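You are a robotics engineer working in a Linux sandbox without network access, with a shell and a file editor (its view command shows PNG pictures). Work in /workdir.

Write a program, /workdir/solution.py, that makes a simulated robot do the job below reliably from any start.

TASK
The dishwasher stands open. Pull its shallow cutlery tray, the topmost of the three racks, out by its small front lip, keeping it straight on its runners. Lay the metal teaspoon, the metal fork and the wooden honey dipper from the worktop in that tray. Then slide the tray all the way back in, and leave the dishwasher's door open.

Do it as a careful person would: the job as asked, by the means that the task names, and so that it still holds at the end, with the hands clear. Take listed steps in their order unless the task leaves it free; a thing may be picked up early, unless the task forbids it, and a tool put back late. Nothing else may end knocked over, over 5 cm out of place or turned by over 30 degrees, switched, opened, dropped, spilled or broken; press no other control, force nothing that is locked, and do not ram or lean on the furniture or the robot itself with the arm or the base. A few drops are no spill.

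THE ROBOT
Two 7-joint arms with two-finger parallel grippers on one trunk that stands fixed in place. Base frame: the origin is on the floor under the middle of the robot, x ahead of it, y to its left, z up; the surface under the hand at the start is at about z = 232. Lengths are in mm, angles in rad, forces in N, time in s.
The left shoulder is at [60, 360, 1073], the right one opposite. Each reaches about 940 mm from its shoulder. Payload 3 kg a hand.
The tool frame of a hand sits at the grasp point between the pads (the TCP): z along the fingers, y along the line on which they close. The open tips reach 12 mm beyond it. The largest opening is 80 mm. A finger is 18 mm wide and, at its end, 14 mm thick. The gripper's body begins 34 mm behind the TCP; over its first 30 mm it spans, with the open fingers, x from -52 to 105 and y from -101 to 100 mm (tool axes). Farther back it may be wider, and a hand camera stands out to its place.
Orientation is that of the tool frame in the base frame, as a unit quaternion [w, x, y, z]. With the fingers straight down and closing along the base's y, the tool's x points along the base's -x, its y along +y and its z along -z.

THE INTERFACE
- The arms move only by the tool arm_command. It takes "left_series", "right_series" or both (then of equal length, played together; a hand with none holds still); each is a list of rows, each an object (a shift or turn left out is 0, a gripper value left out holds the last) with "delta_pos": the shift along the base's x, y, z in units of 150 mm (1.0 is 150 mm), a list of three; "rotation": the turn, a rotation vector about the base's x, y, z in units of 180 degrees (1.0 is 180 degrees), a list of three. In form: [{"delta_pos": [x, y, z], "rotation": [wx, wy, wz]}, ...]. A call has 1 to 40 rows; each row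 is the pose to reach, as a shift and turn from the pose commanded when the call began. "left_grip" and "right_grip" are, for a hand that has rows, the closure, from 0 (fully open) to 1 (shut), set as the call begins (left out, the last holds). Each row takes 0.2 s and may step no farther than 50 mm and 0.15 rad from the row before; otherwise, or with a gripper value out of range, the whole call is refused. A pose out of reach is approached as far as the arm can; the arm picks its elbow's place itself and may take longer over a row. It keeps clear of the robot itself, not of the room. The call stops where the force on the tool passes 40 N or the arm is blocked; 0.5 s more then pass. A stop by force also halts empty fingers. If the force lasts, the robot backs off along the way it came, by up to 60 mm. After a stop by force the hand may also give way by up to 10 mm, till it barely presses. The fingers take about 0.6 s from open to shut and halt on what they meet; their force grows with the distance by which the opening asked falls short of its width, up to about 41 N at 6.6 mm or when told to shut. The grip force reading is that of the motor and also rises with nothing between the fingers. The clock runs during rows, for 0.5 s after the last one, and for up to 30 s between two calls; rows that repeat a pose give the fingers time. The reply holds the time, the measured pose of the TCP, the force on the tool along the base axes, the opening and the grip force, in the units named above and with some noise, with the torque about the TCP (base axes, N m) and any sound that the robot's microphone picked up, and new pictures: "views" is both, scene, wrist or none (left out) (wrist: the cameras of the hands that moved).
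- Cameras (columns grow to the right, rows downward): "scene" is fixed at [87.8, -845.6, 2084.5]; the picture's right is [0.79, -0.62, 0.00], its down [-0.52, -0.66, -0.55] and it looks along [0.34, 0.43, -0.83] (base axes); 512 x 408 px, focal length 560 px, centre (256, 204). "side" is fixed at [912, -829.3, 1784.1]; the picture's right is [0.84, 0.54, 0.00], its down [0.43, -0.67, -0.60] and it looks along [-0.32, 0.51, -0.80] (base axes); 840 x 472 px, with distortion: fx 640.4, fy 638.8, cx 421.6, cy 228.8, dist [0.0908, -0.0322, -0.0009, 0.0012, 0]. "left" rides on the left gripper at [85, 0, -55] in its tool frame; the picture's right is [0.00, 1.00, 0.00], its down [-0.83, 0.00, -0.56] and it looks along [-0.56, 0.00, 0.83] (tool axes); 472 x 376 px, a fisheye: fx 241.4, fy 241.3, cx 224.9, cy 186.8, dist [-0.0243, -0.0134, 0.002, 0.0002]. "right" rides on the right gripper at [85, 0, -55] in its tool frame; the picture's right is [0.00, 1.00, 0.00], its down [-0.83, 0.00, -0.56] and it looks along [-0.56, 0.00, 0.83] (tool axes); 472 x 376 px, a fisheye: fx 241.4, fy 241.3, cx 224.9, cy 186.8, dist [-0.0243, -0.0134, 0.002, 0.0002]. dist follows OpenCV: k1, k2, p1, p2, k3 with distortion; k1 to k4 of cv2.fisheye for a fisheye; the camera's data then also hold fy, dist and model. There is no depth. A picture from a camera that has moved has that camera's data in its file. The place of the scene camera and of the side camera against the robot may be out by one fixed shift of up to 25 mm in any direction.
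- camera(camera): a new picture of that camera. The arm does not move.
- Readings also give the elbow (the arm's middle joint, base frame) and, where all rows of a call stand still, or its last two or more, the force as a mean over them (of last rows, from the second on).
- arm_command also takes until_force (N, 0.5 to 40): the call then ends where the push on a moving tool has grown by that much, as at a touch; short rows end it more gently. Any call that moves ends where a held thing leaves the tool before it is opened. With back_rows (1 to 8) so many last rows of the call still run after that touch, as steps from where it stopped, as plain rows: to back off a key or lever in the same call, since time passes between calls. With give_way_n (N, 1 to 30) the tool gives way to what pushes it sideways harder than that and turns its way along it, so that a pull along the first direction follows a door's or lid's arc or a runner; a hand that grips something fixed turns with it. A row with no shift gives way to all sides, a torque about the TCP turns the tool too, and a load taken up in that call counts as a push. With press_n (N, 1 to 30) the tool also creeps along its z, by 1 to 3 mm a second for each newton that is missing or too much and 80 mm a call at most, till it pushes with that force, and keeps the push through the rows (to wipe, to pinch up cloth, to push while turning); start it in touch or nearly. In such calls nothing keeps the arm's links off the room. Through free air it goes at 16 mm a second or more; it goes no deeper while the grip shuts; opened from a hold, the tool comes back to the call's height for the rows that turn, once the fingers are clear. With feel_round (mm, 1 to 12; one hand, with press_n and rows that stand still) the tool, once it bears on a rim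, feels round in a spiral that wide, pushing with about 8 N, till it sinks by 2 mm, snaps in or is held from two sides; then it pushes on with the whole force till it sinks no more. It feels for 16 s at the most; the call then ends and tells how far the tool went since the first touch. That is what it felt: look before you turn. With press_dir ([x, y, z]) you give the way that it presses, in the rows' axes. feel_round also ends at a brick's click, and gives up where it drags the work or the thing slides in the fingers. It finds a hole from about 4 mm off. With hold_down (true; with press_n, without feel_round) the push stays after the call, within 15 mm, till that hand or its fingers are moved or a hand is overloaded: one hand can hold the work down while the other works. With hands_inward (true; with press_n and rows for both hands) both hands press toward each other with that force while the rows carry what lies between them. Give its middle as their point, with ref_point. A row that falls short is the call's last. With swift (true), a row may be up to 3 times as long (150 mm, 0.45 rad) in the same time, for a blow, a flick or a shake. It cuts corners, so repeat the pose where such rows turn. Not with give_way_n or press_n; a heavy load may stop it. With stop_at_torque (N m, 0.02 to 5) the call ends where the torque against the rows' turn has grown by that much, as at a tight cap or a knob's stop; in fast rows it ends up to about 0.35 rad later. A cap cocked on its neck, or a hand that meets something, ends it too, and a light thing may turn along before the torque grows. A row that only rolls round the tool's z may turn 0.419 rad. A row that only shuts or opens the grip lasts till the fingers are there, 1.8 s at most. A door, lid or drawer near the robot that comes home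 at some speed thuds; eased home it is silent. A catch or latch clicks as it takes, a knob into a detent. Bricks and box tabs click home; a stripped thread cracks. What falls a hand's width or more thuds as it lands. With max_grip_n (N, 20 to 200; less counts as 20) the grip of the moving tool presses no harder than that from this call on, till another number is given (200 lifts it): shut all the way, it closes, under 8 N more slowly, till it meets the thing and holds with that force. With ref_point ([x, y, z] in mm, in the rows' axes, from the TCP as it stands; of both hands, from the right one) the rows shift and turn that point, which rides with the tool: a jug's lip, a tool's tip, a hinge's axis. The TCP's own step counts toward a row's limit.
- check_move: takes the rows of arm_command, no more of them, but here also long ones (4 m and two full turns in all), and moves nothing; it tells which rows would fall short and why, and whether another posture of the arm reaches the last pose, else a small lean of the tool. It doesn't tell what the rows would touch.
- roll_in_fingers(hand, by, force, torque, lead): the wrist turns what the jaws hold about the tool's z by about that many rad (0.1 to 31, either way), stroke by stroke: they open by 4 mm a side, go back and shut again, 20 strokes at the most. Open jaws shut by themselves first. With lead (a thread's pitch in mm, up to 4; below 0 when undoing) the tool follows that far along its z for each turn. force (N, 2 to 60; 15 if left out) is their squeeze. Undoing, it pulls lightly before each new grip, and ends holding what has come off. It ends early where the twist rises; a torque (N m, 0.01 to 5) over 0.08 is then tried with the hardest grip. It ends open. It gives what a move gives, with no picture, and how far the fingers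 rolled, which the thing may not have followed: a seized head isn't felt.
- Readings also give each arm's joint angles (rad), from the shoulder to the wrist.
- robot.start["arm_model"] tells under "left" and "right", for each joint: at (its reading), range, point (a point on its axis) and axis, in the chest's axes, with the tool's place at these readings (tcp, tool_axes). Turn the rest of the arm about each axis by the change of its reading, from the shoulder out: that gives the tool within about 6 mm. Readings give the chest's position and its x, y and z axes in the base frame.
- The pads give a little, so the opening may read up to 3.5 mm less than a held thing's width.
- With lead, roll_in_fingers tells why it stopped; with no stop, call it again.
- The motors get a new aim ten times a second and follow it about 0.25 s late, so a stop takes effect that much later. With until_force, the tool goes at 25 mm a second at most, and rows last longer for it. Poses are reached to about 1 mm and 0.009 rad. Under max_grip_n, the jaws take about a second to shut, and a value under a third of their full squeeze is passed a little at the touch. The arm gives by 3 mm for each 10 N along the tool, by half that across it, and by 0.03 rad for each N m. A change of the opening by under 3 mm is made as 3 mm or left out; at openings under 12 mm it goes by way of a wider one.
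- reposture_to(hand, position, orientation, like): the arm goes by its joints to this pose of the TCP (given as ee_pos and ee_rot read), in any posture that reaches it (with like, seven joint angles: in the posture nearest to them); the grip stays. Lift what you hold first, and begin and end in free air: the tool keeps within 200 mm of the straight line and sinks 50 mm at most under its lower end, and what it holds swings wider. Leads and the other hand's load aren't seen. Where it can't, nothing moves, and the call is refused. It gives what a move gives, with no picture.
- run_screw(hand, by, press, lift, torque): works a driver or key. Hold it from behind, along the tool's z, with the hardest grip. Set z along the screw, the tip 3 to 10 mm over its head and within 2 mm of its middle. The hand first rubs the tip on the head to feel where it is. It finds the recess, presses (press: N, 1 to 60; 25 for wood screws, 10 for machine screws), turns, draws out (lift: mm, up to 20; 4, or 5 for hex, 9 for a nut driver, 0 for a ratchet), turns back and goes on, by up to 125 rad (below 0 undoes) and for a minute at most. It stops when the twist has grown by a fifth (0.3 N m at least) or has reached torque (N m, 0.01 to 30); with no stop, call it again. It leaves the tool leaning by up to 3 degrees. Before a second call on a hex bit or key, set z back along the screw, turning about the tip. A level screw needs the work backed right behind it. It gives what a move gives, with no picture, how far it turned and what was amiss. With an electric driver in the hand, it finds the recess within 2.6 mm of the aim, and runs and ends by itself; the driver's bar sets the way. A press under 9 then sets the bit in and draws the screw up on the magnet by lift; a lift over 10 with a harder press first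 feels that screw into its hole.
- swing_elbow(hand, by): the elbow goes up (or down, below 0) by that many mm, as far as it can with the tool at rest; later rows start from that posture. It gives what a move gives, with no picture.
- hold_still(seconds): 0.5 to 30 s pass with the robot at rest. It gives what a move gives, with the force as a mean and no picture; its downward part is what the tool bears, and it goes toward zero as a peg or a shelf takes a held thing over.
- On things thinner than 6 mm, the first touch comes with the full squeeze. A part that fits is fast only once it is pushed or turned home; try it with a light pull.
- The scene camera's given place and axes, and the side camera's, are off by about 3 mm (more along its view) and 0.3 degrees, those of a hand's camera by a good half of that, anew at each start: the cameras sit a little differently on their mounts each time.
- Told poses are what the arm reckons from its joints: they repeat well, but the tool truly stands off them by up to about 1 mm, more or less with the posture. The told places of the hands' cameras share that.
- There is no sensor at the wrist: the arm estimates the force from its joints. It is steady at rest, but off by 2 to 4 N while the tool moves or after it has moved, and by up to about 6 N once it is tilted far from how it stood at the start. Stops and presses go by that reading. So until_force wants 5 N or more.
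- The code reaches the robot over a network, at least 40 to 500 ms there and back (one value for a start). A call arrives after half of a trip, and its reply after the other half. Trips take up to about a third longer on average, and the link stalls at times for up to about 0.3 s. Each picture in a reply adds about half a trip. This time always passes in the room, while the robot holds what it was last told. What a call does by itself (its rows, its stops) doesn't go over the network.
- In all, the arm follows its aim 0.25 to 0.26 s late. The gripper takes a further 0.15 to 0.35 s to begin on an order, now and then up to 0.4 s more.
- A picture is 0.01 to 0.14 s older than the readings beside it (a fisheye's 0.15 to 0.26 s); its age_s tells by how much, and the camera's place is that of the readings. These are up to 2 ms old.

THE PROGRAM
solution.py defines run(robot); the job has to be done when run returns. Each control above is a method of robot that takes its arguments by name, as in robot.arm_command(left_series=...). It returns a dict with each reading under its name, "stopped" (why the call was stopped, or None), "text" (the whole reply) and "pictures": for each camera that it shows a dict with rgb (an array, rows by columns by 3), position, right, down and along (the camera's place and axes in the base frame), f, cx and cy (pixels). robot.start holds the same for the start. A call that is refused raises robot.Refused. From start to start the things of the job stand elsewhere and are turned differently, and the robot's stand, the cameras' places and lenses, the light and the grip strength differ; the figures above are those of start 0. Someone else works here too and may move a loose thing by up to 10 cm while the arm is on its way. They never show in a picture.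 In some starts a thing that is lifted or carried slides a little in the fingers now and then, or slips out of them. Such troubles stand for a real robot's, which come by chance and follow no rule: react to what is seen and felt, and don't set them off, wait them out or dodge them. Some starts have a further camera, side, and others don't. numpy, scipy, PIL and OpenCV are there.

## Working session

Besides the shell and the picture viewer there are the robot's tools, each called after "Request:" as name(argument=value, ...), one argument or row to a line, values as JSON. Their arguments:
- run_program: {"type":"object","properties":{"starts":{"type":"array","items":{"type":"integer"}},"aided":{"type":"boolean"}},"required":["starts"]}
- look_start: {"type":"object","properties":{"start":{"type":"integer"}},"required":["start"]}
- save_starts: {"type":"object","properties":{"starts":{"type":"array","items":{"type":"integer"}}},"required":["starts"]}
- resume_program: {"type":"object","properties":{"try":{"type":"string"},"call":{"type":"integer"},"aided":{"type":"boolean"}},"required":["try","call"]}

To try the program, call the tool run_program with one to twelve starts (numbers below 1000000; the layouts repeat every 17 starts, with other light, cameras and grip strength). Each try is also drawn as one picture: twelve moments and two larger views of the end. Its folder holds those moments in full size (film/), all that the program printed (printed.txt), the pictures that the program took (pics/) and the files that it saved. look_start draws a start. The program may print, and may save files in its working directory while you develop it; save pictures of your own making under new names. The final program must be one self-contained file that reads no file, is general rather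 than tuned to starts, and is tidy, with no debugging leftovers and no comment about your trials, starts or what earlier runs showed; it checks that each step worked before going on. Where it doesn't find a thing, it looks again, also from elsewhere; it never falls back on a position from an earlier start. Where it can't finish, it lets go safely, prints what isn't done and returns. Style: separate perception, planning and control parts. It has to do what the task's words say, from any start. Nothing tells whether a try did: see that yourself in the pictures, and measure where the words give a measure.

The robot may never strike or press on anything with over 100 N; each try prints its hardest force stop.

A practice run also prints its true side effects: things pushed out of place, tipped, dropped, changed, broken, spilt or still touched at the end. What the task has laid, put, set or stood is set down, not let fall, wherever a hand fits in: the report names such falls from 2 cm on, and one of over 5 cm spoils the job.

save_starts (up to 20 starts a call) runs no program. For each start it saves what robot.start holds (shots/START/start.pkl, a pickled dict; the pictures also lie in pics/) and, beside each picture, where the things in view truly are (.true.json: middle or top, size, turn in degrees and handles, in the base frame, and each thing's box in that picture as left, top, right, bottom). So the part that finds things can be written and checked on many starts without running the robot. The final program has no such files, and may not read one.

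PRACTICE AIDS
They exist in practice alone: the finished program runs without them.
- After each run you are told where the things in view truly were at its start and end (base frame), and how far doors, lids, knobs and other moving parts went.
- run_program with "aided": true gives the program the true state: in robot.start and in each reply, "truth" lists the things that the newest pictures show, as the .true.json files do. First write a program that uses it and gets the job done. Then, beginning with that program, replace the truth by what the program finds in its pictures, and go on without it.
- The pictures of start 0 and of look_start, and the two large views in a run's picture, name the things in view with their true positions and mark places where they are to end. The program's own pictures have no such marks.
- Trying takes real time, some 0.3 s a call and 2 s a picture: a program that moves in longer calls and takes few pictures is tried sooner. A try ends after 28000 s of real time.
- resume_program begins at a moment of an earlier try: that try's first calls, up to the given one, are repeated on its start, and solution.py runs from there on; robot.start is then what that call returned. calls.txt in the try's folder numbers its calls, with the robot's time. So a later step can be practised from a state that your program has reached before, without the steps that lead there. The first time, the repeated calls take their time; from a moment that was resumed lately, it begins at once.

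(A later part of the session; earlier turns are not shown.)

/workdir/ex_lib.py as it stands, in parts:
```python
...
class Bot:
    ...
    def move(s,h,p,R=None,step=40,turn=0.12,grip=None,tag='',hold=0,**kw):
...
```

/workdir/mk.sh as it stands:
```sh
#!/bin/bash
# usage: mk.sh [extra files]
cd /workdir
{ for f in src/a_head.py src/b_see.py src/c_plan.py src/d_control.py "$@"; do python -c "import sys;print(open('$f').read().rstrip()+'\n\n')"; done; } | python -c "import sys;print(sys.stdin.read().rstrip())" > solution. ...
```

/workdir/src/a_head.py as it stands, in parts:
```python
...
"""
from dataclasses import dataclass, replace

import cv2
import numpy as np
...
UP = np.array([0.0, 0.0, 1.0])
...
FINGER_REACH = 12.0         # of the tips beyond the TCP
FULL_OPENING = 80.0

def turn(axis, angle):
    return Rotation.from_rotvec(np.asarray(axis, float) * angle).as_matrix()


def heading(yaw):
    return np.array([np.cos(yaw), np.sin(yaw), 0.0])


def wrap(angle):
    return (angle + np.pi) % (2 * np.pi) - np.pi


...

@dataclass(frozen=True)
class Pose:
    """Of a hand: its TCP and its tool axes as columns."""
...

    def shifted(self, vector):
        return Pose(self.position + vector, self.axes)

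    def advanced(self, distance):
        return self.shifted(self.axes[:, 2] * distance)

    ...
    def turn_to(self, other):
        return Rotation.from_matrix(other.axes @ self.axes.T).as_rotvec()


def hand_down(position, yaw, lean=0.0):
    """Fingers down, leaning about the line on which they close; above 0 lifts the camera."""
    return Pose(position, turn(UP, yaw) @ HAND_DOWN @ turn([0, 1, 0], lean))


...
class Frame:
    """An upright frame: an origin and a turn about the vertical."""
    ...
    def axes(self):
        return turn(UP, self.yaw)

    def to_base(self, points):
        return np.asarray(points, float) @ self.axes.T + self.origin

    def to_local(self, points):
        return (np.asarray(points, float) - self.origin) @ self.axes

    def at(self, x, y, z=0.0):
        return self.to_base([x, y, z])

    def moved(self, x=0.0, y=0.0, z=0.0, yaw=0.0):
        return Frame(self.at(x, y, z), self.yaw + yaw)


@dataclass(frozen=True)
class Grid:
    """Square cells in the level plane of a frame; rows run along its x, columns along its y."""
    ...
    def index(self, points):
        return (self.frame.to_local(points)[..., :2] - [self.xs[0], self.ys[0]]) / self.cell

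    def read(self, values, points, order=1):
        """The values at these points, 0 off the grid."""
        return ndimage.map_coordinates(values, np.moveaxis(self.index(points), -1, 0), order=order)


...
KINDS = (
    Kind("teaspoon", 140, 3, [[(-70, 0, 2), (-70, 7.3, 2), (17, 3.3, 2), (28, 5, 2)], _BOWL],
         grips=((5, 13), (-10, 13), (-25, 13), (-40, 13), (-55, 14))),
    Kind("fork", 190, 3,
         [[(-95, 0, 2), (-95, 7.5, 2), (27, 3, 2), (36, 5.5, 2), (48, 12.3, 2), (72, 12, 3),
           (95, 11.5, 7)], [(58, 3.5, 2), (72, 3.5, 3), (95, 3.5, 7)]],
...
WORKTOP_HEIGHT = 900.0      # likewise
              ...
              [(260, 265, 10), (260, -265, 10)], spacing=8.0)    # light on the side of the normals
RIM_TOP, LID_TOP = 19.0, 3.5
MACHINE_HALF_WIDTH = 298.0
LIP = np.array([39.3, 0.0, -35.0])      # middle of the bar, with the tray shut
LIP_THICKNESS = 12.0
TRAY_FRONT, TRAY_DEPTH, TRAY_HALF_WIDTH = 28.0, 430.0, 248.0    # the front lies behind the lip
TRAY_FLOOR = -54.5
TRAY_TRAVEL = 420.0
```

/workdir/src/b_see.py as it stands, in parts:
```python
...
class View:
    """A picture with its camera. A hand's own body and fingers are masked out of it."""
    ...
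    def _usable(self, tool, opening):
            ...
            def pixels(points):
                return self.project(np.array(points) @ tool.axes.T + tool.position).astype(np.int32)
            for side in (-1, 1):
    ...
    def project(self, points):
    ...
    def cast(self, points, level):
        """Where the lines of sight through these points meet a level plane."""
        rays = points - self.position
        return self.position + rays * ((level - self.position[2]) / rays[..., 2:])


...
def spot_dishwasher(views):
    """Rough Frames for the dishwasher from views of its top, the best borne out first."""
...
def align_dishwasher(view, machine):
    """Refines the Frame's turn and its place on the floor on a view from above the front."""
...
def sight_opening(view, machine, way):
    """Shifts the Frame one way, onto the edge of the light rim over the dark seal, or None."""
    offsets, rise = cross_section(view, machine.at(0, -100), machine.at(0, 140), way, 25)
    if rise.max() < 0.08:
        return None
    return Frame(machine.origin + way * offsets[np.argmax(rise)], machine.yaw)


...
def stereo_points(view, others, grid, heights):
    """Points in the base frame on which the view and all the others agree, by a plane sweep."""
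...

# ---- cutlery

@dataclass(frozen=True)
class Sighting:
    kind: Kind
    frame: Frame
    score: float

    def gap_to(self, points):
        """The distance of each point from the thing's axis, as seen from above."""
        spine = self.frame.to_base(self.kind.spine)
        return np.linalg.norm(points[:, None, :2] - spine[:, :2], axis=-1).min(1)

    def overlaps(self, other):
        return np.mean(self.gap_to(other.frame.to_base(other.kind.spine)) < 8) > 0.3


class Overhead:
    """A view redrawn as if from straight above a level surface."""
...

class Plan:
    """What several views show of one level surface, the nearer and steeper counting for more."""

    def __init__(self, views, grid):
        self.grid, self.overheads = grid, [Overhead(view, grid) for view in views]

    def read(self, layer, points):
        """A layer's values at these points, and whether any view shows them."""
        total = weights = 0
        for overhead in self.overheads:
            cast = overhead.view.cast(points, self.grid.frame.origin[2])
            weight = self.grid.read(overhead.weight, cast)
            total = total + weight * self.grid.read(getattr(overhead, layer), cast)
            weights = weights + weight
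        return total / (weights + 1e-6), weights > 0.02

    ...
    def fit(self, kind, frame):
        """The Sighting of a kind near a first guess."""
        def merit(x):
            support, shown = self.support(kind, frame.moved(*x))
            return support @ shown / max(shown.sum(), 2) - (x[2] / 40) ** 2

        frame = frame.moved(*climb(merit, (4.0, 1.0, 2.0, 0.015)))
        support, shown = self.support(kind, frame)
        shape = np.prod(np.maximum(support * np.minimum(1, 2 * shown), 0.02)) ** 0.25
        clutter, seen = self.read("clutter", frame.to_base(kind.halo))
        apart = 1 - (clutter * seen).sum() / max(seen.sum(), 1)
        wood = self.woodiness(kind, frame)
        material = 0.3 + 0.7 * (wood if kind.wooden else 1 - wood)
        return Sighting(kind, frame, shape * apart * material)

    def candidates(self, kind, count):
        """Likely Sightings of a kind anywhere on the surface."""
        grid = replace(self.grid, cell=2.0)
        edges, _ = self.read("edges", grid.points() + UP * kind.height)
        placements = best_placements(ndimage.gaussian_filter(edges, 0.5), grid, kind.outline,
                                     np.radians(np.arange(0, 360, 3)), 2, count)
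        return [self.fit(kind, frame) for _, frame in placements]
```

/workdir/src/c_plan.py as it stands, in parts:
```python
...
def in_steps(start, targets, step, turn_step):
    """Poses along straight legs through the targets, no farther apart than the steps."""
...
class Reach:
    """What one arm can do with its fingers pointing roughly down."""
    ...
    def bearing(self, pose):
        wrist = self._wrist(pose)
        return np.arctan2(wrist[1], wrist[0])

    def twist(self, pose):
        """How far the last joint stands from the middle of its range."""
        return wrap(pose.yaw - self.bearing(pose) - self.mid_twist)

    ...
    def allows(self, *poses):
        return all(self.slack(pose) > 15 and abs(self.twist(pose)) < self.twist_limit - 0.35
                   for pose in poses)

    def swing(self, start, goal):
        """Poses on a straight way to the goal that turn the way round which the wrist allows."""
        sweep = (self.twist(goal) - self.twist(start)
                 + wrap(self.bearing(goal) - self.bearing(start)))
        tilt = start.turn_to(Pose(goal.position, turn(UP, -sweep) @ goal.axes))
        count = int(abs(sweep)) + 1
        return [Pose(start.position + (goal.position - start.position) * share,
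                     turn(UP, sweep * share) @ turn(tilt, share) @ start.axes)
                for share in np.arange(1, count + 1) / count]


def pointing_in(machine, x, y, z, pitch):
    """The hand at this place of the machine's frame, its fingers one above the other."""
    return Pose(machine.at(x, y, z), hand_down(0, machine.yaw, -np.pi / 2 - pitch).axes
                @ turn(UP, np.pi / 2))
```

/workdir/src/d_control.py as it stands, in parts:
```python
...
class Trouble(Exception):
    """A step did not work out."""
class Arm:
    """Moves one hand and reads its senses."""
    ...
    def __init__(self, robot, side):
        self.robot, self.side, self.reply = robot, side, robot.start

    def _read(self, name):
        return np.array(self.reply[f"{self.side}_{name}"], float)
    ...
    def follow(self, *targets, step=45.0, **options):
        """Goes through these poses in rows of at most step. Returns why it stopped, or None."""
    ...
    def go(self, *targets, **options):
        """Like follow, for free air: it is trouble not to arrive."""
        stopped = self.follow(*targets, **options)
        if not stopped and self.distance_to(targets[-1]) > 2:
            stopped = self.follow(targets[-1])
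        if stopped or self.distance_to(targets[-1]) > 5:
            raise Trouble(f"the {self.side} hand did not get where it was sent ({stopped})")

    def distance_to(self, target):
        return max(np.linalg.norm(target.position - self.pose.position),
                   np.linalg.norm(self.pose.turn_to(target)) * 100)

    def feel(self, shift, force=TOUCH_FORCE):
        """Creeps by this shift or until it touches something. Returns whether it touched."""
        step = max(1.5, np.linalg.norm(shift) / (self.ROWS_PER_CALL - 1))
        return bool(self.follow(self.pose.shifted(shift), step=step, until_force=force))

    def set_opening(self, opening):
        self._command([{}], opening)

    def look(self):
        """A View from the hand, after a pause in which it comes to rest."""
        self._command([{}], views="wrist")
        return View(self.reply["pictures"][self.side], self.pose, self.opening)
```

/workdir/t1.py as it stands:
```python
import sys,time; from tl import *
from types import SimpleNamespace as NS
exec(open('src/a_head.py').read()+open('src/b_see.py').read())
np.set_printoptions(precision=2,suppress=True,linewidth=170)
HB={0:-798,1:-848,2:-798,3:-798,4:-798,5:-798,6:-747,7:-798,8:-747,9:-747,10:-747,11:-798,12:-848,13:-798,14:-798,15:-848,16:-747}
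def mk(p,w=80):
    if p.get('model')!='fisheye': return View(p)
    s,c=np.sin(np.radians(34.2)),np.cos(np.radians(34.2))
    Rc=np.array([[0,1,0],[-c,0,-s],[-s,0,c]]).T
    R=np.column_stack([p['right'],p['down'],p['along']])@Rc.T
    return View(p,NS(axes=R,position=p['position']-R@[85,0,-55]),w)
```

```bash
cd /workdir; python - <<'EOF'
s=open('src/a_head.py').read()
s=s.replace("from dataclasses import dataclass, replace\n","from dataclasses import dataclass, replace\nfrom itertools import combinations, product\n")
s=s.replace('''        return Frame(self.at(x, y, z), self.yaw + yaw)
''','''        return Frame(self.at(x, y, z), self.yaw + yaw)

    def at_height(self, height):
        return self.moved(z=height - self.origin[2])
''')
open('src/a_head.py','w').write(s)

s=open('src/b_see.py').read()
s=s.replace('''# ---- cutlery
''','''def worktop_clouds(views, machine):
    """Stereo points from each three views in a row."""
    clouds = []
    for before, view, after in zip(views, views[1:], views[2:]):
        x, y, _ = machine.to_local(view.position)
        grid = Grid(machine.at_height(WORKTOP_HEIGHT), (x - 40, x + 600), (y - 400, y + 400), 2.0)
        heights = WORKTOP_HEIGHT + np.arange(-36, 150, 3.0)
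        clouds.append(stereo_points(view, (before, after), grid, heights))
    return clouds


def worktop_level(clouds):
    """The height of the worktop, where most points lie, or None."""
    heights = np.concatenate([np.zeros((0, 3)), *clouds])[:, 2]
    if len(heights) < 1000:
        return None
    values, counts = np.unique(np.round(heights), return_counts=True)
    return heights[np.abs(heights - values[counts.argmax()]) < 4].mean() - 1


def worktop_edge(chart):
    """How far behind the dishwasher's front the worktop begins."""
    grid = replace(chart.grid, xs=(180, 320))
    edges, _ = chart.read("edges", grid.points())
    return grid.xs[0] + grid.cell * np.argmax(edges.real.mean(1))


# ---- cutlery
''')
s=s.replace("class Plan:","class Chart:")
s=s.replace('''    score: float

    def gap_to''','''    score: float
    chart: "Chart"

    def gap_to''')
s=s.replace("return Sighting(kind, frame, shape * apart * material)","return Sighting(kind, frame, shape * apart * material, self)")
s+='''

def identify(charts, kinds, doubted):
    """The best Sightings of as many of the kinds as are to be seen, no two on the same thing."""
    def merit(sighting):
        doubts = sum(other.kind is sighting.kind and other.overlaps(sighting) for other in doubted)
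        return sighting.score * 0.8 ** doubts

    options = [[None] + [sighting for chart in charts for sighting in chart.candidates(kind, 12)
                         if merit(sighting) > LIKENESS] for kind in kinds]
    choices = ([sighting for sighting in choice if sighting] for choice in product(*options))
    return max((choice for choice in choices
                if not any(one.overlaps(other) for one, other in combinations(choice, 2))),
               key=lambda choice: sum(map(merit, choice)))
'''
s=s.replace('''@dataclass(frozen=True)
class Sighting:''','''LIKENESS = 0.18     # the least score that counts as having seen a thing


@dataclass(frozen=True)
class Sighting:''')
open('src/b_see.py','w').write(s)

s=open('src/c_plan.py').read()
s=s.replace('''    def swing(self''','''    def drawn_in(self, pose, slack):
        """The pose, brought toward the shoulder if it leaves less than this slack."""
        return pose.shifted(-heading(self.bearing(pose)) * max(0, slack - self.slack(pose)))

    def swing(self''')
i=s.index('def pointing_in')
s=s[:i]+'''def pointing_in(machine, place, pitch):
    """The hand at this place of the machine's frame, its fingers one above the other."""
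    level = hand_down(machine.to_base(place), machine.yaw, -np.pi / 2 - pitch)
    return Pose(level.position, level.axes @ turn(UP, np.pi / 2))


def block(xs, ys, z, spacing=8):
    """Points that fill a rectangle."""
    xs, ys = (np.linspace(*ends, int((ends[1] - ends[0]) / spacing) + 2) for ends in (xs, ys))
    return np.array(list(product(xs, ys, [z])))


HAND_BODY = np.vstack([block((-22, 22), (-101, 101), -34), block((22, 105), (-25, 25), -36),
                       block((-52, 35), (-101, 101), -62), block((-55, 55), (-55, 55), -130)])


class Terrain:
    """How high the worktop, what stands on it, the dishwasher and its drawn tray reach."""

    def __init__(self, machine, level, edge, clouds):
        self.machine, self.level, self.edge = machine, level, edge
        self.grid = Grid(machine, (-600, 1100), (-600, 1100), 4.0)
        x, y, _ = np.moveaxis(machine.to_local(self.grid.points()), -1, 0)
        maps = np.full((len(clouds) + 1, *self.grid.shape), level)
        for heights, cloud in zip(maps, clouds):
            cells = np.clip(np.rint(self.grid.index(cloud)).astype(int), 0, len(heights) - 1)
            np.maximum.at(heights, tuple(cells.T), cloud[:, 2])
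        confirmed = np.sort(ndimage.maximum_filter(maps, (1, 5, 5)), 0)[-2]
        beside = np.abs(y) > MACHINE_HALF_WIDTH + 80
        self.heights = np.select([x > edge - 10, beside, x > -10], [confirmed, level,
                                 machine.origin[2] + RIM_TOP], machine.origin[2] + TRAY_RIM)

    def headroom(self, points):
        """By how much the lowest of the points clears what lies under it."""
        return np.min(points[:, 2] - self.grid.read(self.heights, points, order=0))

    def hug(self, path, load, clearance):
        """The path at such heights that the hand and its load (tool frame) keep this clearance."""
        points = np.vstack([HAND_BODY, load])
        heights = [pose.position[2] + clearance - self.headroom(pose.to_base(points))
                   for pose in path]
        heights = np.minimum(ndimage.maximum_filter1d(heights, 3), self.level + 140)
        return [pose.at_height(height) for pose, height in zip(path, heights)]

    def lookout(self, x, y, height):
        """The hand so high over the worktop, its camera looking down and toward the wall."""
        return hand_down(self.machine.at_height(self.level).at(x, y, height), self.machine.yaw)


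HOVER = 60.0        # over a thing, to look at it
STRIP = 55.0        # behind the worktop's edge, where things are carried and passed on


@dataclass(frozen=True)
class Grasp:
    """A way of pinching a thing across its axis."""
    x: float
    width: float
    flip: float
    lean: float

    @property
    def opening(self):
        return self.width + 20

    def pose(self, frame):
        """The hand on a thing at this Frame, the fingertips touching the surface."""
        pose = hand_down(frame.at(self.x, 0), frame.yaw + self.flip, self.lean)
        return pose.advanced(-FINGER_REACH).shifted(UP * FINGER_HALF_WIDTH * abs(np.sin(self.lean)))

    def footprint(self, frame):
        """Where the open fingers come down."""
        inner = self.opening / 2
        pad = block((self.x - 12, self.x + 12), (inner, inner + 17), 2, spacing=3)
        return frame.to_base(np.vstack([pad, pad * [1, -1, 1]]))

    def load(self, kind):
        """The held thing's underside in the tool frame."""
        frame = Frame(np.zeros(3), 0.0)
        return self.pose(frame).to_local(block((-kind.length / 2, kind.length / 2), (-20, 20), 0))


def best_grasp(reach, terrain, sighting, others, failures):
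    """The (cost, Grasp) that suits this arm best; the cost is infinite if it cannot reach."""
    best, frame = (np.inf, None), sighting.frame
    leans = np.radians([0, 8, -8, 15, -15, 22, 30])
    for (rank, grip), flip, lean in product(enumerate(sighting.kind.grips), (0, np.pi), leans):
        grasp = Grasp(*grip, flip, lean)
        pose, footprint = grasp.pose(frame), grasp.footprint(frame)
        if not reach.allows(pose, pose.shifted(UP * HOVER)):
            continue
        headroom = terrain.headroom(pose.to_base(HAND_BODY))
        gap = min((other.gap_to(footprint).min() for other in others), default=np.inf)
        overhang = terrain.edge + 10 - terrain.machine.to_local(frame.at(grasp.x, 0))[0]
        cost = (rank + 7 * abs(lean) + 0.2 * abs(reach.twist(pose))
                + np.clip(0.6 * (15 - headroom), 0, 20) + np.clip(16 - gap, 0, 20)
                + 20 * (overhang > 0 and frame.origin[2] > terrain.level - 30)
                + 15 * sighting.chart.read("clutter", footprint)[0].mean()
                + 1.5 * failures.count(grasp))
        best = min(best, (cost, grasp), key=lambda option: option[0])
    return best


def best_turn(reach, grasp, start, frame):
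    """The Frame or its reverse, whichever the arm reaches with less turning; None if neither."""
    frames = [frame.moved(yaw=yaw) for yaw in (0, np.pi)]
    return min((frame for frame in frames if reach.allows(grasp.pose(frame))), default=None,
               key=lambda frame: abs(reach.twist(grasp.pose(frame)) - reach.twist(start)))


def passing_places(reach, terrain, chart, sighting):
    """Frames on bare worktop, along its edge, where this arm can take the thing; best first."""
    half = sighting.kind.length / 2 + 15
    area, grasp = block((-half, half), (-38, 38), 2, spacing=3), Grasp(0, 0, 0, 0)
    places = []
    for y in range(100, 800, 15):
        frame = terrain.machine.at_height(terrain.level).moved(terrain.edge + STRIP, y, 0, np.pi / 2)
        points = frame.to_base(area)
        clutter, seen = chart.read("clutter", points)
        clutter = (clutter * (sighting.gap_to(points) > 20)).mean()
        if seen.all() and reach.slack(grasp.pose(frame).shifted(UP * HOVER)) > 22:
            places.append((clutter + y * 2e-5, frame))
    return [frame for cost, frame in sorted(places, key=lambda place: place[0]) if cost < 0.05]


def tray_place(machine, laid):
    """A Frame across the drawn tray, as far as may be from what lies in it."""
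    frames = [machine.moved(x, 20, TRAY_FLOOR, np.pi / 2) for x in (-135, -210, -285)]
    return max(frames, key=lambda frame: min(
        [60] + [other.gap_to(frame.to_base(other.kind.spine)).min() for other in laid]))


def carry_path(reach, terrain, start, goal, load):
    """A low way for a held thing that stays over the worktop, the dishwasher and its tray."""
    machine = terrain.machine
    x, y, z = machine.to_local(start.position)
    to_tray = machine.to_local(goal.position)[0] < 0
    corners = []
    if x > terrain.edge:
        corners.append((terrain.edge + STRIP, y))
        if to_tray:
            corners += [(terrain.edge + STRIP, min(y, MACHINE_HALF_WIDTH)), (terrain.edge - 70, 200)]
    poses = [start] + [reach.drawn_in(Pose(machine.at(*corner, z), start.axes), 25)
                       for corner in corners]
    poses += reach.swing(poses[-1], goal.at_height(start.position[2]))
    return terrain.hug(in_steps(start, poses, 30, 0.13), load, 30)


def travel_path(reach, start, goal, height):
    """A way for an empty hand: up to this height, across, and down."""
    up, over = (reach.drawn_in(pose.at_height(max(pose.position[2], height)), slack)
                for pose, slack in ((start, 30), (goal, 30)))
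    if np.linalg.norm(start.turn_to(goal)) < 0.3:
        return [up, over, goal]
    inner_up, inner_over = reach.drawn_in(up, 110), reach.drawn_in(over, 110)
    return [up, inner_up, *reach.swing(inner_up, inner_over), over, goal]
'''
open('src/c_plan.py','w').write(s)
s=open('src/a_head.py').read()
s=s.replace('''    def shifted(self, vector):''','''    def to_base(self, points):
        return np.asarray(points, float) @ self.axes.T + self.position

    def to_local(self, points):
        return (np.asarray(points, float) - self.position) @ self.axes

    def shifted(self, vector):''')
s=s.replace("FULL_OPENING = 80.0","FINGER_HALF_WIDTH = 9.0\nFULL_OPENING = 80.0")
s=s.replace("TRAY_FLOOR = -54.5","TRAY_FLOOR, TRAY_RIM = -54.5, -33.0")
open('src/a_head.py','w').write(s)
s=open('src/b_see.py').read()
s=s.replace("self.project(np.array(points) @ tool.axes.T + tool.position)","self.project(tool.to_base(points))")
open('src/b_see.py','w').write(s)
s=open('t1.py').read().replace("NS(axes=R,position=p['position']-R@[85,0,-55])","Pose(p['position']-R@[85,0,-55],R)")
open('t1.py','w').write(s)
s=open('src/d_control.py').read()
s=s.replace("self.robot, self.side, self.reply = robot, side, robot.start\n","self.robot, self.side, self.reply = robot, side, robot.start\n        self.reach = Reach(robot.start, side, self.pose)\n")
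s=s.replace('''    def distance_to(self''','''    def travel(self, goal, height, **options):
        self.go(*travel_path(self.reach, self.pose, goal, height), **options)

    def distance_to(self''')
s=s.replace('''        return bool(self.follow(self.pose.shifted(shift), step=step, until_force=force))''','''        return bool(self.follow(self.pose.shifted(shift), step=step, until_force=force))''')
open('src/d_control.py','w').write(s)
EOF
cat > src/e_job.py <<'EOF'
class Tray:
    """Works the cutlery tray by its lip, a bar close under the ceiling of the tub."""
    PITCH = np.radians(20)      # the fingers point up at it, to keep the upper one low
    ENTRY_OPENING = 21.0
    FINGER_TOP = 25.6           # over the TCP, at that pitch and opening

    def __init__(self, arm, machine):
        self.arm, self.machine = arm, machine
        self.shut_pose = self.drawn_pose = None

    @property
    def inward(self):
        return self.machine.axes[:, 0]

    def _porch(self, x):
        """Where the hand tips between pointing down and pointing at the lip."""
        return pointing_in(self.machine, (x, 0, 130), -0.8)

    def _holds_lip(self):
        return abs(self.arm.opening - LIP_THICKNESS) < 3

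    def _drawn_by(self):
        return (self.shut_pose.position - self.arm.pose.position) @ self.inward

    def _sight(self):
        """Finds the edge of the opening from level with it and from below."""
        lip = pointing_in(self.machine, LIP, self.PITCH)
        for pose, way in ((pointing_in(self.machine, (-110, 0, 0), 0.0), UP),
                          (lip.advanced(-85), -self.inward)):
            for shift in (0, 15, -15):
                self.arm.go(pose.shifted(self.machine.axes[:, 1] * shift - self.inward * abs(shift)))
                machine = sight_opening(self.arm.look(), self.machine, way)
                if machine:
                    break
            else:
                raise Trouble("the edge of the dishwasher's opening was not seen")
            self.machine = machine

    def _take_lip(self):
        """Feels for the ceiling, slides in just under it and pinches the bar."""
        arm = self.arm
        mouth = pointing_in(self.machine, LIP + [-23, 0, -14], self.PITCH)
        arm.go(mouth, opening=self.ENTRY_OPENING)
        if not arm.feel(UP * 26):
            return False
        self.machine = self.machine.at_height(arm.pose.position[2] + self.FINGER_TOP - CEILING)
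        for _ in range(3):
            arm.follow(arm.pose.shifted(UP * -2))
            depth = (arm.pose.position - mouth.position) @ self.inward
            arm.feel(self.inward * (32 - depth), force=8)
            if (arm.pose.position - mouth.position) @ self.inward > 17:
                break
        arm.follow(arm.pose.shifted(self.inward * -2.5 + UP), opening=0)
        arm.set_opening(0)
        return self._holds_lip()

    def _let_go_inside(self):
        self.arm.set_opening(self.ENTRY_OPENING - 2)
        self.arm.go(self.arm.pose.advanced(-85))

    def draw(self):
        arm = self.arm
        arm.go(self._porch(-200))
        for _ in range(3):
            self._sight()
            if self._take_lip():
                break
            self._let_go_inside()
        else:
            raise Trouble("the tray's lip could not be gripped")
        self.shut_pose = arm.pose
        for _ in range(3):
            arm.follow(arm.pose.shifted(self.inward * (self._drawn_by() - TRAY_TRAVEL + 20)),
                       step=22, give_way_n=5)
            if not self._holds_lip() or self._drawn_by() > TRAY_TRAVEL - 30:
                break
        if not self._holds_lip() or self._drawn_by() < TRAY_TRAVEL - 30:
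            raise Trouble("the tray did not come out")
        arm.feel(self.inward * -30, force=12)
        self.drawn_pose = arm.pose
        arm.set_opening(40)
        arm.go(arm.pose.advanced(-45), *self._way_round()[::-1])

    def _way_round(self):
        """From over the drawn tray to before its lip."""
        x = self.machine.to_local(self.drawn_pose.position)[0]
        before = self.drawn_pose.advanced(-45)
        return [hand_down(self.machine.at(x + 130, 40, 220), self.machine.yaw - np.pi / 2),
                self._porch(x), before.shifted(UP * 80)]

    def shut(self):
        arm = self.arm
        over, *way = self._way_round()
        arm.travel(over, over.position[2], opening=40)
        arm.go(*way, self.drawn_pose.advanced(-45))
        for depth in (0, 10, 20):
            arm.follow(self.drawn_pose.shifted(self.inward * depth), opening=40, until_force=10)
            arm.set_opening(0)
            if self._holds_lip():
                break
        else:
            raise Trouble("the tray's lip could not be gripped again")
        arm.follow(self.shut_pose.shifted(self.inward * -25), step=20)
        for force in (12, 25):
            if self._drawn_by() < 30:
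                arm.feel(self.inward * (self._drawn_by() + 8), force)
            if self._drawn_by() < 1.5:
                break
        home = self._holds_lip() and self._drawn_by() < 5
        self._let_go_inside()
        arm.go(self._porch(-200))
        if not home:
            raise Trouble("the tray did not go all the way in")


class Astray(Trouble):
    """A thing is not where it was taken to be."""


def sight_again(arm, sighting):
    """Looks from where the hand is whether a thing still lies about where it did."""
    reach = sighting.kind.length / 2 + 60
    chart = Chart([arm.look()], Grid(sighting.frame, (-reach, reach), (-70, 70), 1.0))
    again = chart.fit(sighting.kind, sighting.frame)
    log('again', again)
    return again


def pick_up(arm, sighting, grasp):
    """Comes down on a thing from hovering over it, looking twice, and pinches it."""
    level = sighting.frame.origin[2]
    for height in (15.0, 0.0):
        sighting = sight_again(arm, sighting)
        if sighting.score < LIKENESS:
            raise Astray(f"the {sighting.kind.name} is not under the hand")
        pose = grasp.pose(sighting.frame.at_height(level))
        if arm.distance_to(pose.at_height(arm.pose.position[2])) > 1.5:
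            arm.follow(pose.at_height(arm.pose.position[2]))
        touched = arm.feel(UP * (pose.position[2] + (height or -12) - arm.pose.position[2]))
        log('down', touched, arm.pose.position[2] - pose.position[2])
        if touched != (height == 0) or arm.pose.position[2] > pose.position[2] + height + 8:
            raise Trouble(f"the fingers did not come down beside the {sighting.kind.name}")
    arm.set_opening(0)
    log('width', arm.opening)
    if not holds(arm):
        raise Astray(f"the fingers missed the {sighting.kind.name}")


def holds(arm):
    return 2.5 < arm.opening < 30


def set_down(arm, pose, grasp):
    """Lowers what the hand holds until the fingertips touch, lets go and rises."""
    stopped = arm.follow(pose.shifted(UP * 14), step=15)
    touched = not stopped and arm.feel(UP * -26)
    log('set', stopped, touched, arm.pose.position[2] - pose.position[2], arm.opening)
    if not holds(arm):
        raise Astray("a thing slipped out of the fingers")
    if not touched:
        raise Trouble("the hand found nothing to set the thing on")
    arm.set_opening(grasp.opening - 4)
    arm.go(pose.shifted(UP * HOVER), step=20)


# ======================================================================================= job

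class Job:
    PASSING_COST = 3.5      # in the units of best_grasp
    ATTEMPTS = 16

    def __init__(self, robot):
        self.robot = robot
        self.left, self.right = Arm(robot, "left"), Arm(robot, "right")
        self.tray = self.terrain = None
        self.sightings, self.laid, self.doubted = {}, {}, []
        self.failures = {kind: [] for kind in KINDS}

    @property
    def pending(self):
        return [kind for kind in KINDS if kind not in self.laid]

    def travel(self, arm, goal, **options):
        arm.travel(goal, (self.terrain.level if self.terrain else WORKTOP_HEIGHT) + 140, **options)

    def park_left(self):
        rest = hand_down(self.left.reach.shoulder + [360, 60, 70], 0.0)
        if self.left.distance_to(rest) > 10:
            self.travel(self.left, rest)

    def find_dishwasher(self):
        hands = {arm.side: arm.pose for arm in (self.left, self.right)}
        views = [View(picture, hands.get(name))
                 for name, picture in self.robot.start["pictures"].items()]
        for guess in spot_dishwasher(views)[:6]:
            pose = hand_down(guess.at(-90, 40, 280), guess.yaw)
            if not self.right.reach.allows(pose):
                continue
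            self.travel(self.right, pose)
            view = self.right.look()
            for machine in spot_dishwasher([view])[:1]:
                if np.linalg.norm(machine.origin - guess.origin) < 130:
                    self.tray = Tray(self.right, align_dishwasher(view, machine))
                    return
        raise Trouble("the dishwasher was not found")

    def look_round(self, arm, places, height=220):
        views = []
        for x, y in places:
            pose = hand_down(self.tray.machine.at_height(WORKTOP_HEIGHT).at(x, y, height),
                             self.tray.machine.yaw)
            if arm.reach.allows(pose):
                self.travel(arm, pose, opening=0)
                views.append(arm.look())
        return views

    def worktop_chart(self, views, level):
        return Chart(views, Grid(self.tray.machine.at_height(level), (150, 800), (0, 800), 1.0))

    def survey(self):
        machine = self.tray.machine
        places = [(330 + 80 * (k % 2), y) for k, y in enumerate(range(620, 150, -50))]
        views = self.look_round(self.left, places)
        clouds = worktop_clouds(views, machine)
        level = worktop_level(clouds)
        if level is None:
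            raise Trouble("the worktop was not seen")
        chart = self.worktop_chart(views, level)
        self.terrain = Terrain(machine, level, worktop_edge(chart), clouds)
        log('survey', len(views), level, self.terrain.edge)
        self.sightings = {s.kind: s for s in identify([chart], self.pending, self.doubted)}
        for s in self.sightings.values():
            log('seen', s)

    def next_move(self):
        """The (arm, Sighting, Grasp) that is easiest now."""
        moves = []
        for sighting in self.sightings.values():
            others = [other for other in self.sightings.values() if other is not sighting]
            for arm, extra in ((self.right, 0), (self.left, self.PASSING_COST)):
                cost, grasp = best_grasp(arm.reach, self.terrain, sighting, others,
                                         self.failures[sighting.kind])
                moves.append((cost + extra, arm, sighting, grasp))
        cost, *move = min(moves, key=lambda move: move[0])
        log('move', cost, move[0].side, move[1].kind.name, move[2])
        if np.isinf(cost):
            raise Trouble("what is left lies out of reach")
        return move

    def places_for(self, arm, sighting):
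        if arm is self.right:
            self.park_left()
            return [tray_place(self.tray.machine, self.laid.values())]
        views = self.look_round(arm, [(self.terrain.edge + 100, 480)])
        chart = self.worktop_chart(views, self.terrain.level)
        return passing_places(self.right.reach, self.terrain, chart, sighting)

    def transfer(self, arm, sighting, grasp):
        """Takes a thing to the tray with the right hand, or toward it with the left."""
        kind, pose = sighting.kind, grasp.pose(sighting.frame)
        places = (best_turn(arm.reach, grasp, pose, place) for place in self.places_for(arm, sighting))
        place = next(filter(None, places), None)
        if place is None:
            raise Trouble(f"there is no room to lay the {kind.name}")
        self.travel(arm, pose.shifted(UP * HOVER), opening=grasp.opening)
        pick_up(arm, sighting, grasp)
        del self.sightings[kind]
        goal = grasp.pose(place)
        stopped = arm.follow(*carry_path(arm.reach, self.terrain, arm.pose, goal, grasp.load(kind)),
                             step=32)
        log('carried', stopped, arm.opening)
        if not holds(arm):
            raise Astray(f"the {kind.name} slipped out of the fingers")
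        set_down(arm, goal, grasp)
        seen = sight_again(arm, replace(sighting, frame=place))
        if arm is self.right:
            self.laid[kind] = seen
            self.travel(arm, arm.pose.at_height(self.terrain.level + 140))
        else:
            self.sightings[kind] = replace(seen, frame=seen.frame.at_height(self.terrain.level))

    def load_tray(self):
        self.survey()
        for _ in range(self.ATTEMPTS):
            if not self.pending:
                return
            if len(self.sightings) < len(self.pending):
                self.survey()
            arm, sighting, grasp = self.next_move()
            try:
                self.transfer(arm, sighting, grasp)
            except Trouble as trouble:
                log('TROUBLE', trouble)
                arm.look()
                self.failures[sighting.kind].append(grasp)
                self.sightings.pop(sighting.kind, None)
                arm.follow(arm.pose.shifted(UP * HOVER), opening=grasp.opening)
                if arm is self.right:
                    self.travel(arm, self.terrain.lookout(-150, 100, 140))
        raise Trouble("too many attempts")


def run(robot):
    job = Job(robot)
    log.robot = robot
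    job.find_dishwasher()
    job.tray.draw()
    job.load_tray()
    job.park_left()
    job.tray.shut()


def log(*items):
    def text(item):
        if isinstance(item, Sighting):
            o = item.frame.origin
            return f"{item.kind.name} {o[0]:.0f},{o[1]:.0f},{o[2]:.0f} {np.degrees(wrap(item.frame.yaw)):.0f} s{item.score:.2f}"
        if isinstance(item, Grasp):
            return f"u{item.x} f{item.flip:.0f} l{np.degrees(item.lean):.0f}"
        if isinstance(item, (float, np.floating)):
            return f"{item:.1f}"
        return str(item)[:110]
    line = " ".join(map(text, items))
    open("log.txt", "a").write(line + "\n")
    if items[0] == 'TROUBLE':
        print(line)
EOF
sed -i 's/^RIM_TOP, LID_TOP = 19.0, 3.5/RIM_TOP, LID_TOP, CEILING = 19.0, 3.5, -10.0/' src/a_head.py
./mk.sh src/e_job.py; python -c "import solution"; python -m pyflakes solution.py 2>/dev/null
```

```text
(no output)
```

Request:
run_program(
  starts=[34],
)

```text
start 34: the program crashed; ended at 16 s after 8 calls; force stops 1, the hardest at 40 N; side effects: dishwasher is still touched; picture: runs/013_start34/film.png
truly, at the start (base frame, mm): teaspoon middle [664.0, 274.0, 901.0], turned -125.0 degrees; table fork middle [690.0, 109.0, 901.0], turned -150.0 degrees; honey dipper middle [757.0, 57.0, 909.0], turned -134.0 degrees; torx screw middle [789.0, -19.0, 901.0], turned 34.0 degrees; panel clip middle [878.0, 96.0, 903.0], turned 5.0 degrees; torx screw middle [889.0, 38.0, 901.0], turned 106.0 degrees; stubby orange screwdriver middle [946.0, -10.0, 908.0], turned -37.0 degrees; dishwasher filter middle [955.0, 295.0, 956.0], turned -33.0 degrees; driver bit middle [931.0, -42.0, 900.0], turned -17.0 degrees
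truly, at the end (base frame, mm): dishwasher cutlery rack middle [934.0, -195.0, 734.0], slid to 0.0 (shut 0.0, open 420.0); teaspoon middle [664.0, 274.0, 901.0], turned -125.0 degrees; table fork middle [690.0, 109.0, 901.0], turned -150.0 degrees; honey dipper middle [757.0, 57.0, 909.0], turned -134.0 degrees; dishwasher upper rack middle [930.0, -194.0, 565.0], slid to 0.0 (shut 0.0, open 420.0); torx screw middle [789.0, -19.0, 901.0], turned 34.0 degrees; upper spray arm middle [932.0, -196.0, 526.0], turned to -0.0 degrees (shut 0.0, open 360.0); panel clip middle [878.0, 96.0, 903.0], turned 5.0 degrees; torx screw middle [889.0, 38.0, 901.0], turned 106.0 degrees; drill battery middle [1016.0, -174.0, 922.0], turned 68.0 degrees; torx screw middle [1097.0, -259.0, 901.0], turned -19.0 degrees; stubby orange screwdriver middle [946.0, -10.0, 908.0], turned -37.0 degrees; driver bit middle [931.0, -42.0, 900.0], turned -17.0 degrees; dishwasher filter middle [955.0, 295.0, 956.0], turned -33.0 degrees; drill battery catch middle [1038.0, -119.0, 924.0], turned to -0.0 degrees (shut 0.0, open 10.0)
truly, parts that move: drill direction switch slides from -5 (shut) to 5 (open) mm: 5 at the start, 5 to 5 on the way, 5 at the end; dishwasher cutlery rack slides from 0 (shut) to 420 (open) mm: 0 at the start, 0 to 0 on the way, 0 at the end; dishwasher upper rack slides from 0 (shut) to 420 (open) mm: 0 at the start, 0 to 0 on the way, 0 at the end; upper spray arm turns from 0 (shut) to 360 (open) degrees: 0 at the start, 0 to 0 on the way, -0 at the end; drill battery catch turns from 0 (shut) to 10 (open) degrees: -0 at the start, -0 to -0 on the way, -0 at the end
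Traceback (most recent call last):
  File "solution.py", line 1123, in run
    job.tray.draw()
    ~~~~~~~~~~~~~^^
  File "solution.py", line 882, in draw
    if self._take_lip():
       ~~~~~~~~~~~~~~^^
  File "solution.py", line 859, in _take_lip
    arm.go(mouth, opening=self.ENTRY_OPENING)
    ~~~~~~^^^^^^^^^^^^^^^^^^^^^^^^^^^^^^^^^^^
  File "solution.py", line 794, in go
    raise Trouble(f"the {self.side} hand did not get where it was sent ({stopped})")
<run_path>.Trouble: the right hand did not get where it was sent (stopped in row 2 (right hand): the force on the tool passed its limit at 40 N (the readings are from after the stop); the commanded pose is now the measured one)
```

```bash
cd /workdir; python - <<'EOF'
s=open('src/e_job.py').read()
s=s.replace('''        arm.go(mouth, opening=self.ENTRY_OPENING)
        if not arm.feel(UP * 26):''','''        arm.set_opening(self.ENTRY_OPENING)
        if arm.follow(mouth, step=8, until_force=10) or not arm.feel(UP * 26):''')
open('src/e_job.py','w').write(s)
EOF
./mk.sh src/e_job.py; wc -l solution.py src/*
```

```text
  1142 solution.py
   191 src/a_head.py
   320 src/b_see.py
   220 src/c_plan.py
    79 src/d_control.py
   326 src/e_job.py
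  2278 total
```

Request:
run_program(
  starts=[34],
)

```text
start 34: the program ran to its end; ended at 267 s after 104 calls; force stops 0; side effects: none; picture: runs/014_start34/film.png
truly, at the start (base frame, mm): teaspoon middle [664.0, 274.0, 901.0], turned -125.0 degrees; table fork middle [690.0, 109.0, 901.0], turned -150.0 degrees; honey dipper middle [757.0, 57.0, 909.0], turned -134.0 degrees; torx screw middle [789.0, -19.0, 901.0], turned 34.0 degrees; panel clip middle [878.0, 96.0, 903.0], turned 5.0 degrees; torx screw middle [889.0, 38.0, 901.0], turned 106.0 degrees; stubby orange screwdriver middle [946.0, -10.0, 908.0], turned -37.0 degrees; dishwasher filter middle [955.0, 295.0, 956.0], turned -33.0 degrees; driver bit middle [931.0, -42.0, 900.0], turned -17.0 degrees
truly, at the end (base frame, mm): dishwasher cutlery rack middle [934.0, -195.0, 734.0], slid to 0.0 (shut 0.0, open 420.0); teaspoon middle [811.0, -284.0, 739.0], turned -45.0 degrees; table fork middle [918.0, -178.0, 739.0], turned 135.0 degrees; honey dipper middle [863.0, -230.0, 747.0], turned 135.0 degrees
truly, parts that move: drill direction switch slides from -5 (shut) to 5 (open) mm: 5 at the start, 5 to 5 on the way, 5 at the end; dishwasher cutlery rack slides from 0 (shut) to 420 (open) mm: 0 at the start, 0 to 420 on the way, 0 at the end; dishwasher upper rack slides from 0 (shut) to 420 (open) mm: 0 at the start, 0 to 0 on the way, 0 at the end; upper spray arm turns from 0 (shut) to 360 (open) degrees: 0 at the start, 0 to 0 on the way, 0 at the end; drill battery catch turns from 0 (shut) to 10 (open) degrees: -0 at the start, -0 to -0 on the way, -0 at the end; drill chuck turns from 0 (shut) to 360 (open) degrees: 0 at the start, 0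 to 0 on the way, 0 at the end
```

```bash
cd /workdir; cat runs/014_start34/log.txt
```

```text
survey 6 896.6 247.0
seen teaspoon 663,273,897 -125 s0.34
seen fork 689,107,895 -150 s0.45
seen honey dipper 756,57,894 -133 s0.32
move 1.3 right fork u0 f3 l-8
again fork 688,108,898 -150 s0.49
down False 15.1
again fork 689,108,898 -150 s0.38
down True 3.1
width 12.8
carried None 12.8
set None True -2.0 12.8
again fork 621,-473,735 135 s0.24
move 2.4 right honey dipper u10 f3 l-8
again honey dipper 755,55,897 -134 s0.36
down False 14.9
again honey dipper 757,57,897 -134 s0.33
down True 4.1
width 6.3
carried None 6.3
set None True -2.1 6.3
again honey dipper 565,-523,736 135 s0.17
move 8.3 left teaspoon u5 f0 l0
again teaspoon 664,274,894 -125 s0.26
down False 15.4
again teaspoon 662,271,895 -125 s0.29
down True 0.4
width 12.8
carried None 12.8
set None True 0.2 12.8
again teaspoon 658,109,897 -45 s0.66
move 0.7 right teaspoon u5 f3 l0
again teaspoon 658,107,895 -45 s0.36
down False 14.9
again teaspoon 659,106,896 -45 s0.44
down True 1.3
width 12.8
carried None 12.8
set None True -1.7 12.8
again teaspoon 514,-581,738 -45 s0.08
```

View /workdir/runs/014_start34/film.png

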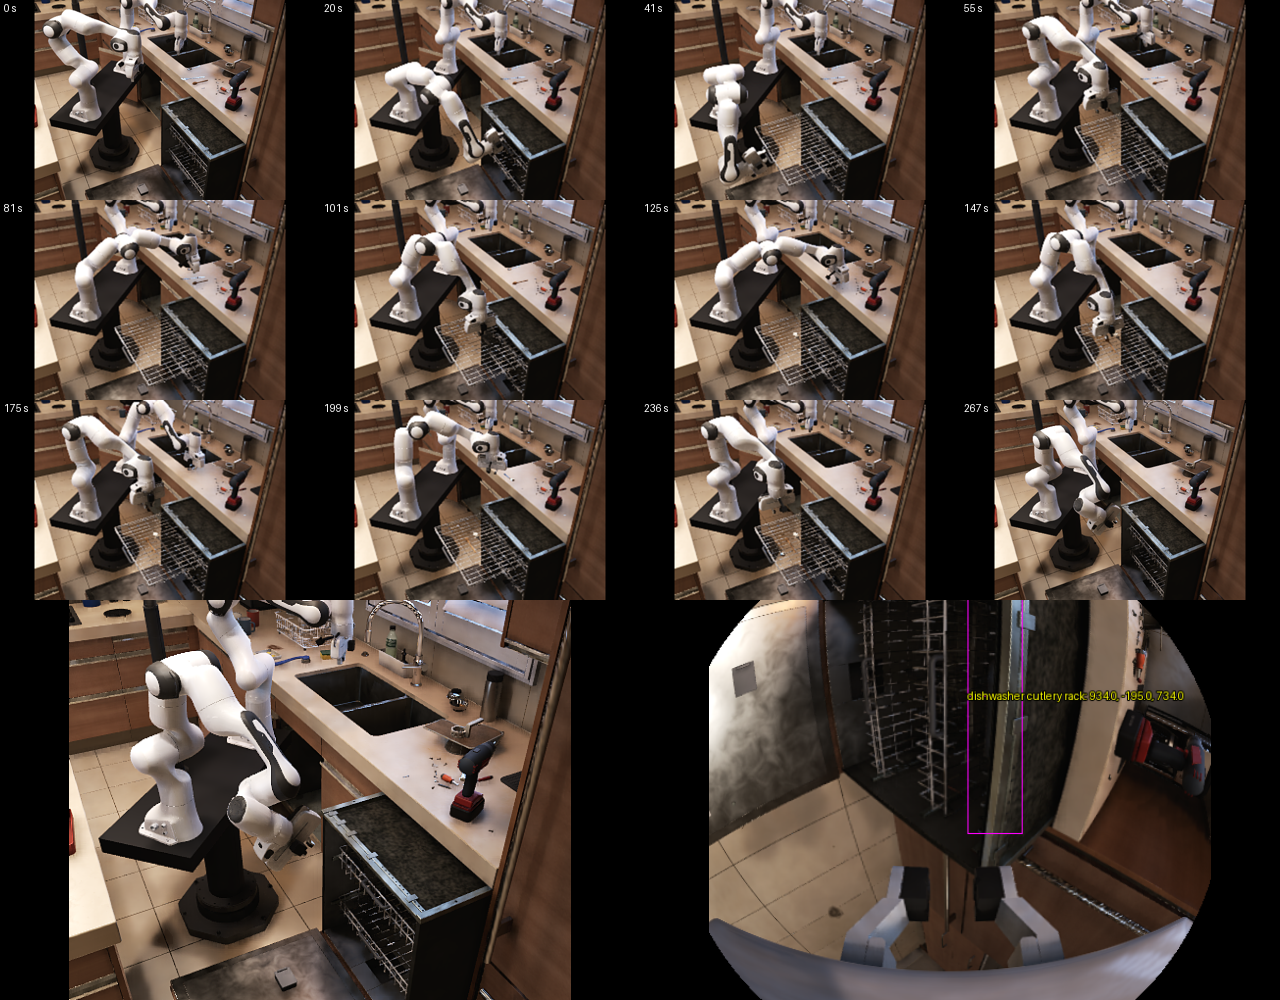

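```bash
cd /workdir; cp solution.py solution_v1.py; python - <<'EOF'
s=open('src/b_see.py').read()
s=s.replace("return Sighting(kind, frame, shape * apart * material, self)","return Sighting(kind, frame.at_height(self.level), shape * apart * material, self)")
s=s.replace("        self.grid, self.overheads = grid, [Overhead(view, grid) for view in views]","        self.grid, self.level = grid, grid.frame.origin[2]\n        self.overheads = [Overhead(view, grid) for view in views]")
s=s.replace("overhead.view.cast(points, self.grid.frame.origin[2])","overhead.view.cast(points, self.level)")
open('src/b_see.py','w').write(s)
s=open('src/e_job.py').read()
s=s.replace("    level = sighting.frame.origin[2]\n","").replace("grasp.pose(sighting.frame.at_height(level))","grasp.pose(sighting.frame)")
s=s.replace("replace(seen, frame=seen.frame.at_height(self.terrain.level))","seen")
s=s.replace("    log('again', again)\n","    log('again', again, truth(arm, sighting.kind))\n")
s=s.replace("                arm.look()\n","                arm.look(); log('truth', truth(arm, sighting.kind), 'hand', arm.pose.position.round())\n")
s+='''

def truth(arm, kind):
    return [(t['centre'], t['yaw'], t['tilt']) for t in arm.reply.get('truth', []) if kind.name in t['name']]
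'''
open('src/e_job.py','w').write(s)
EOF
./mk.sh src/e_job.py
```

```text
(no output)
```

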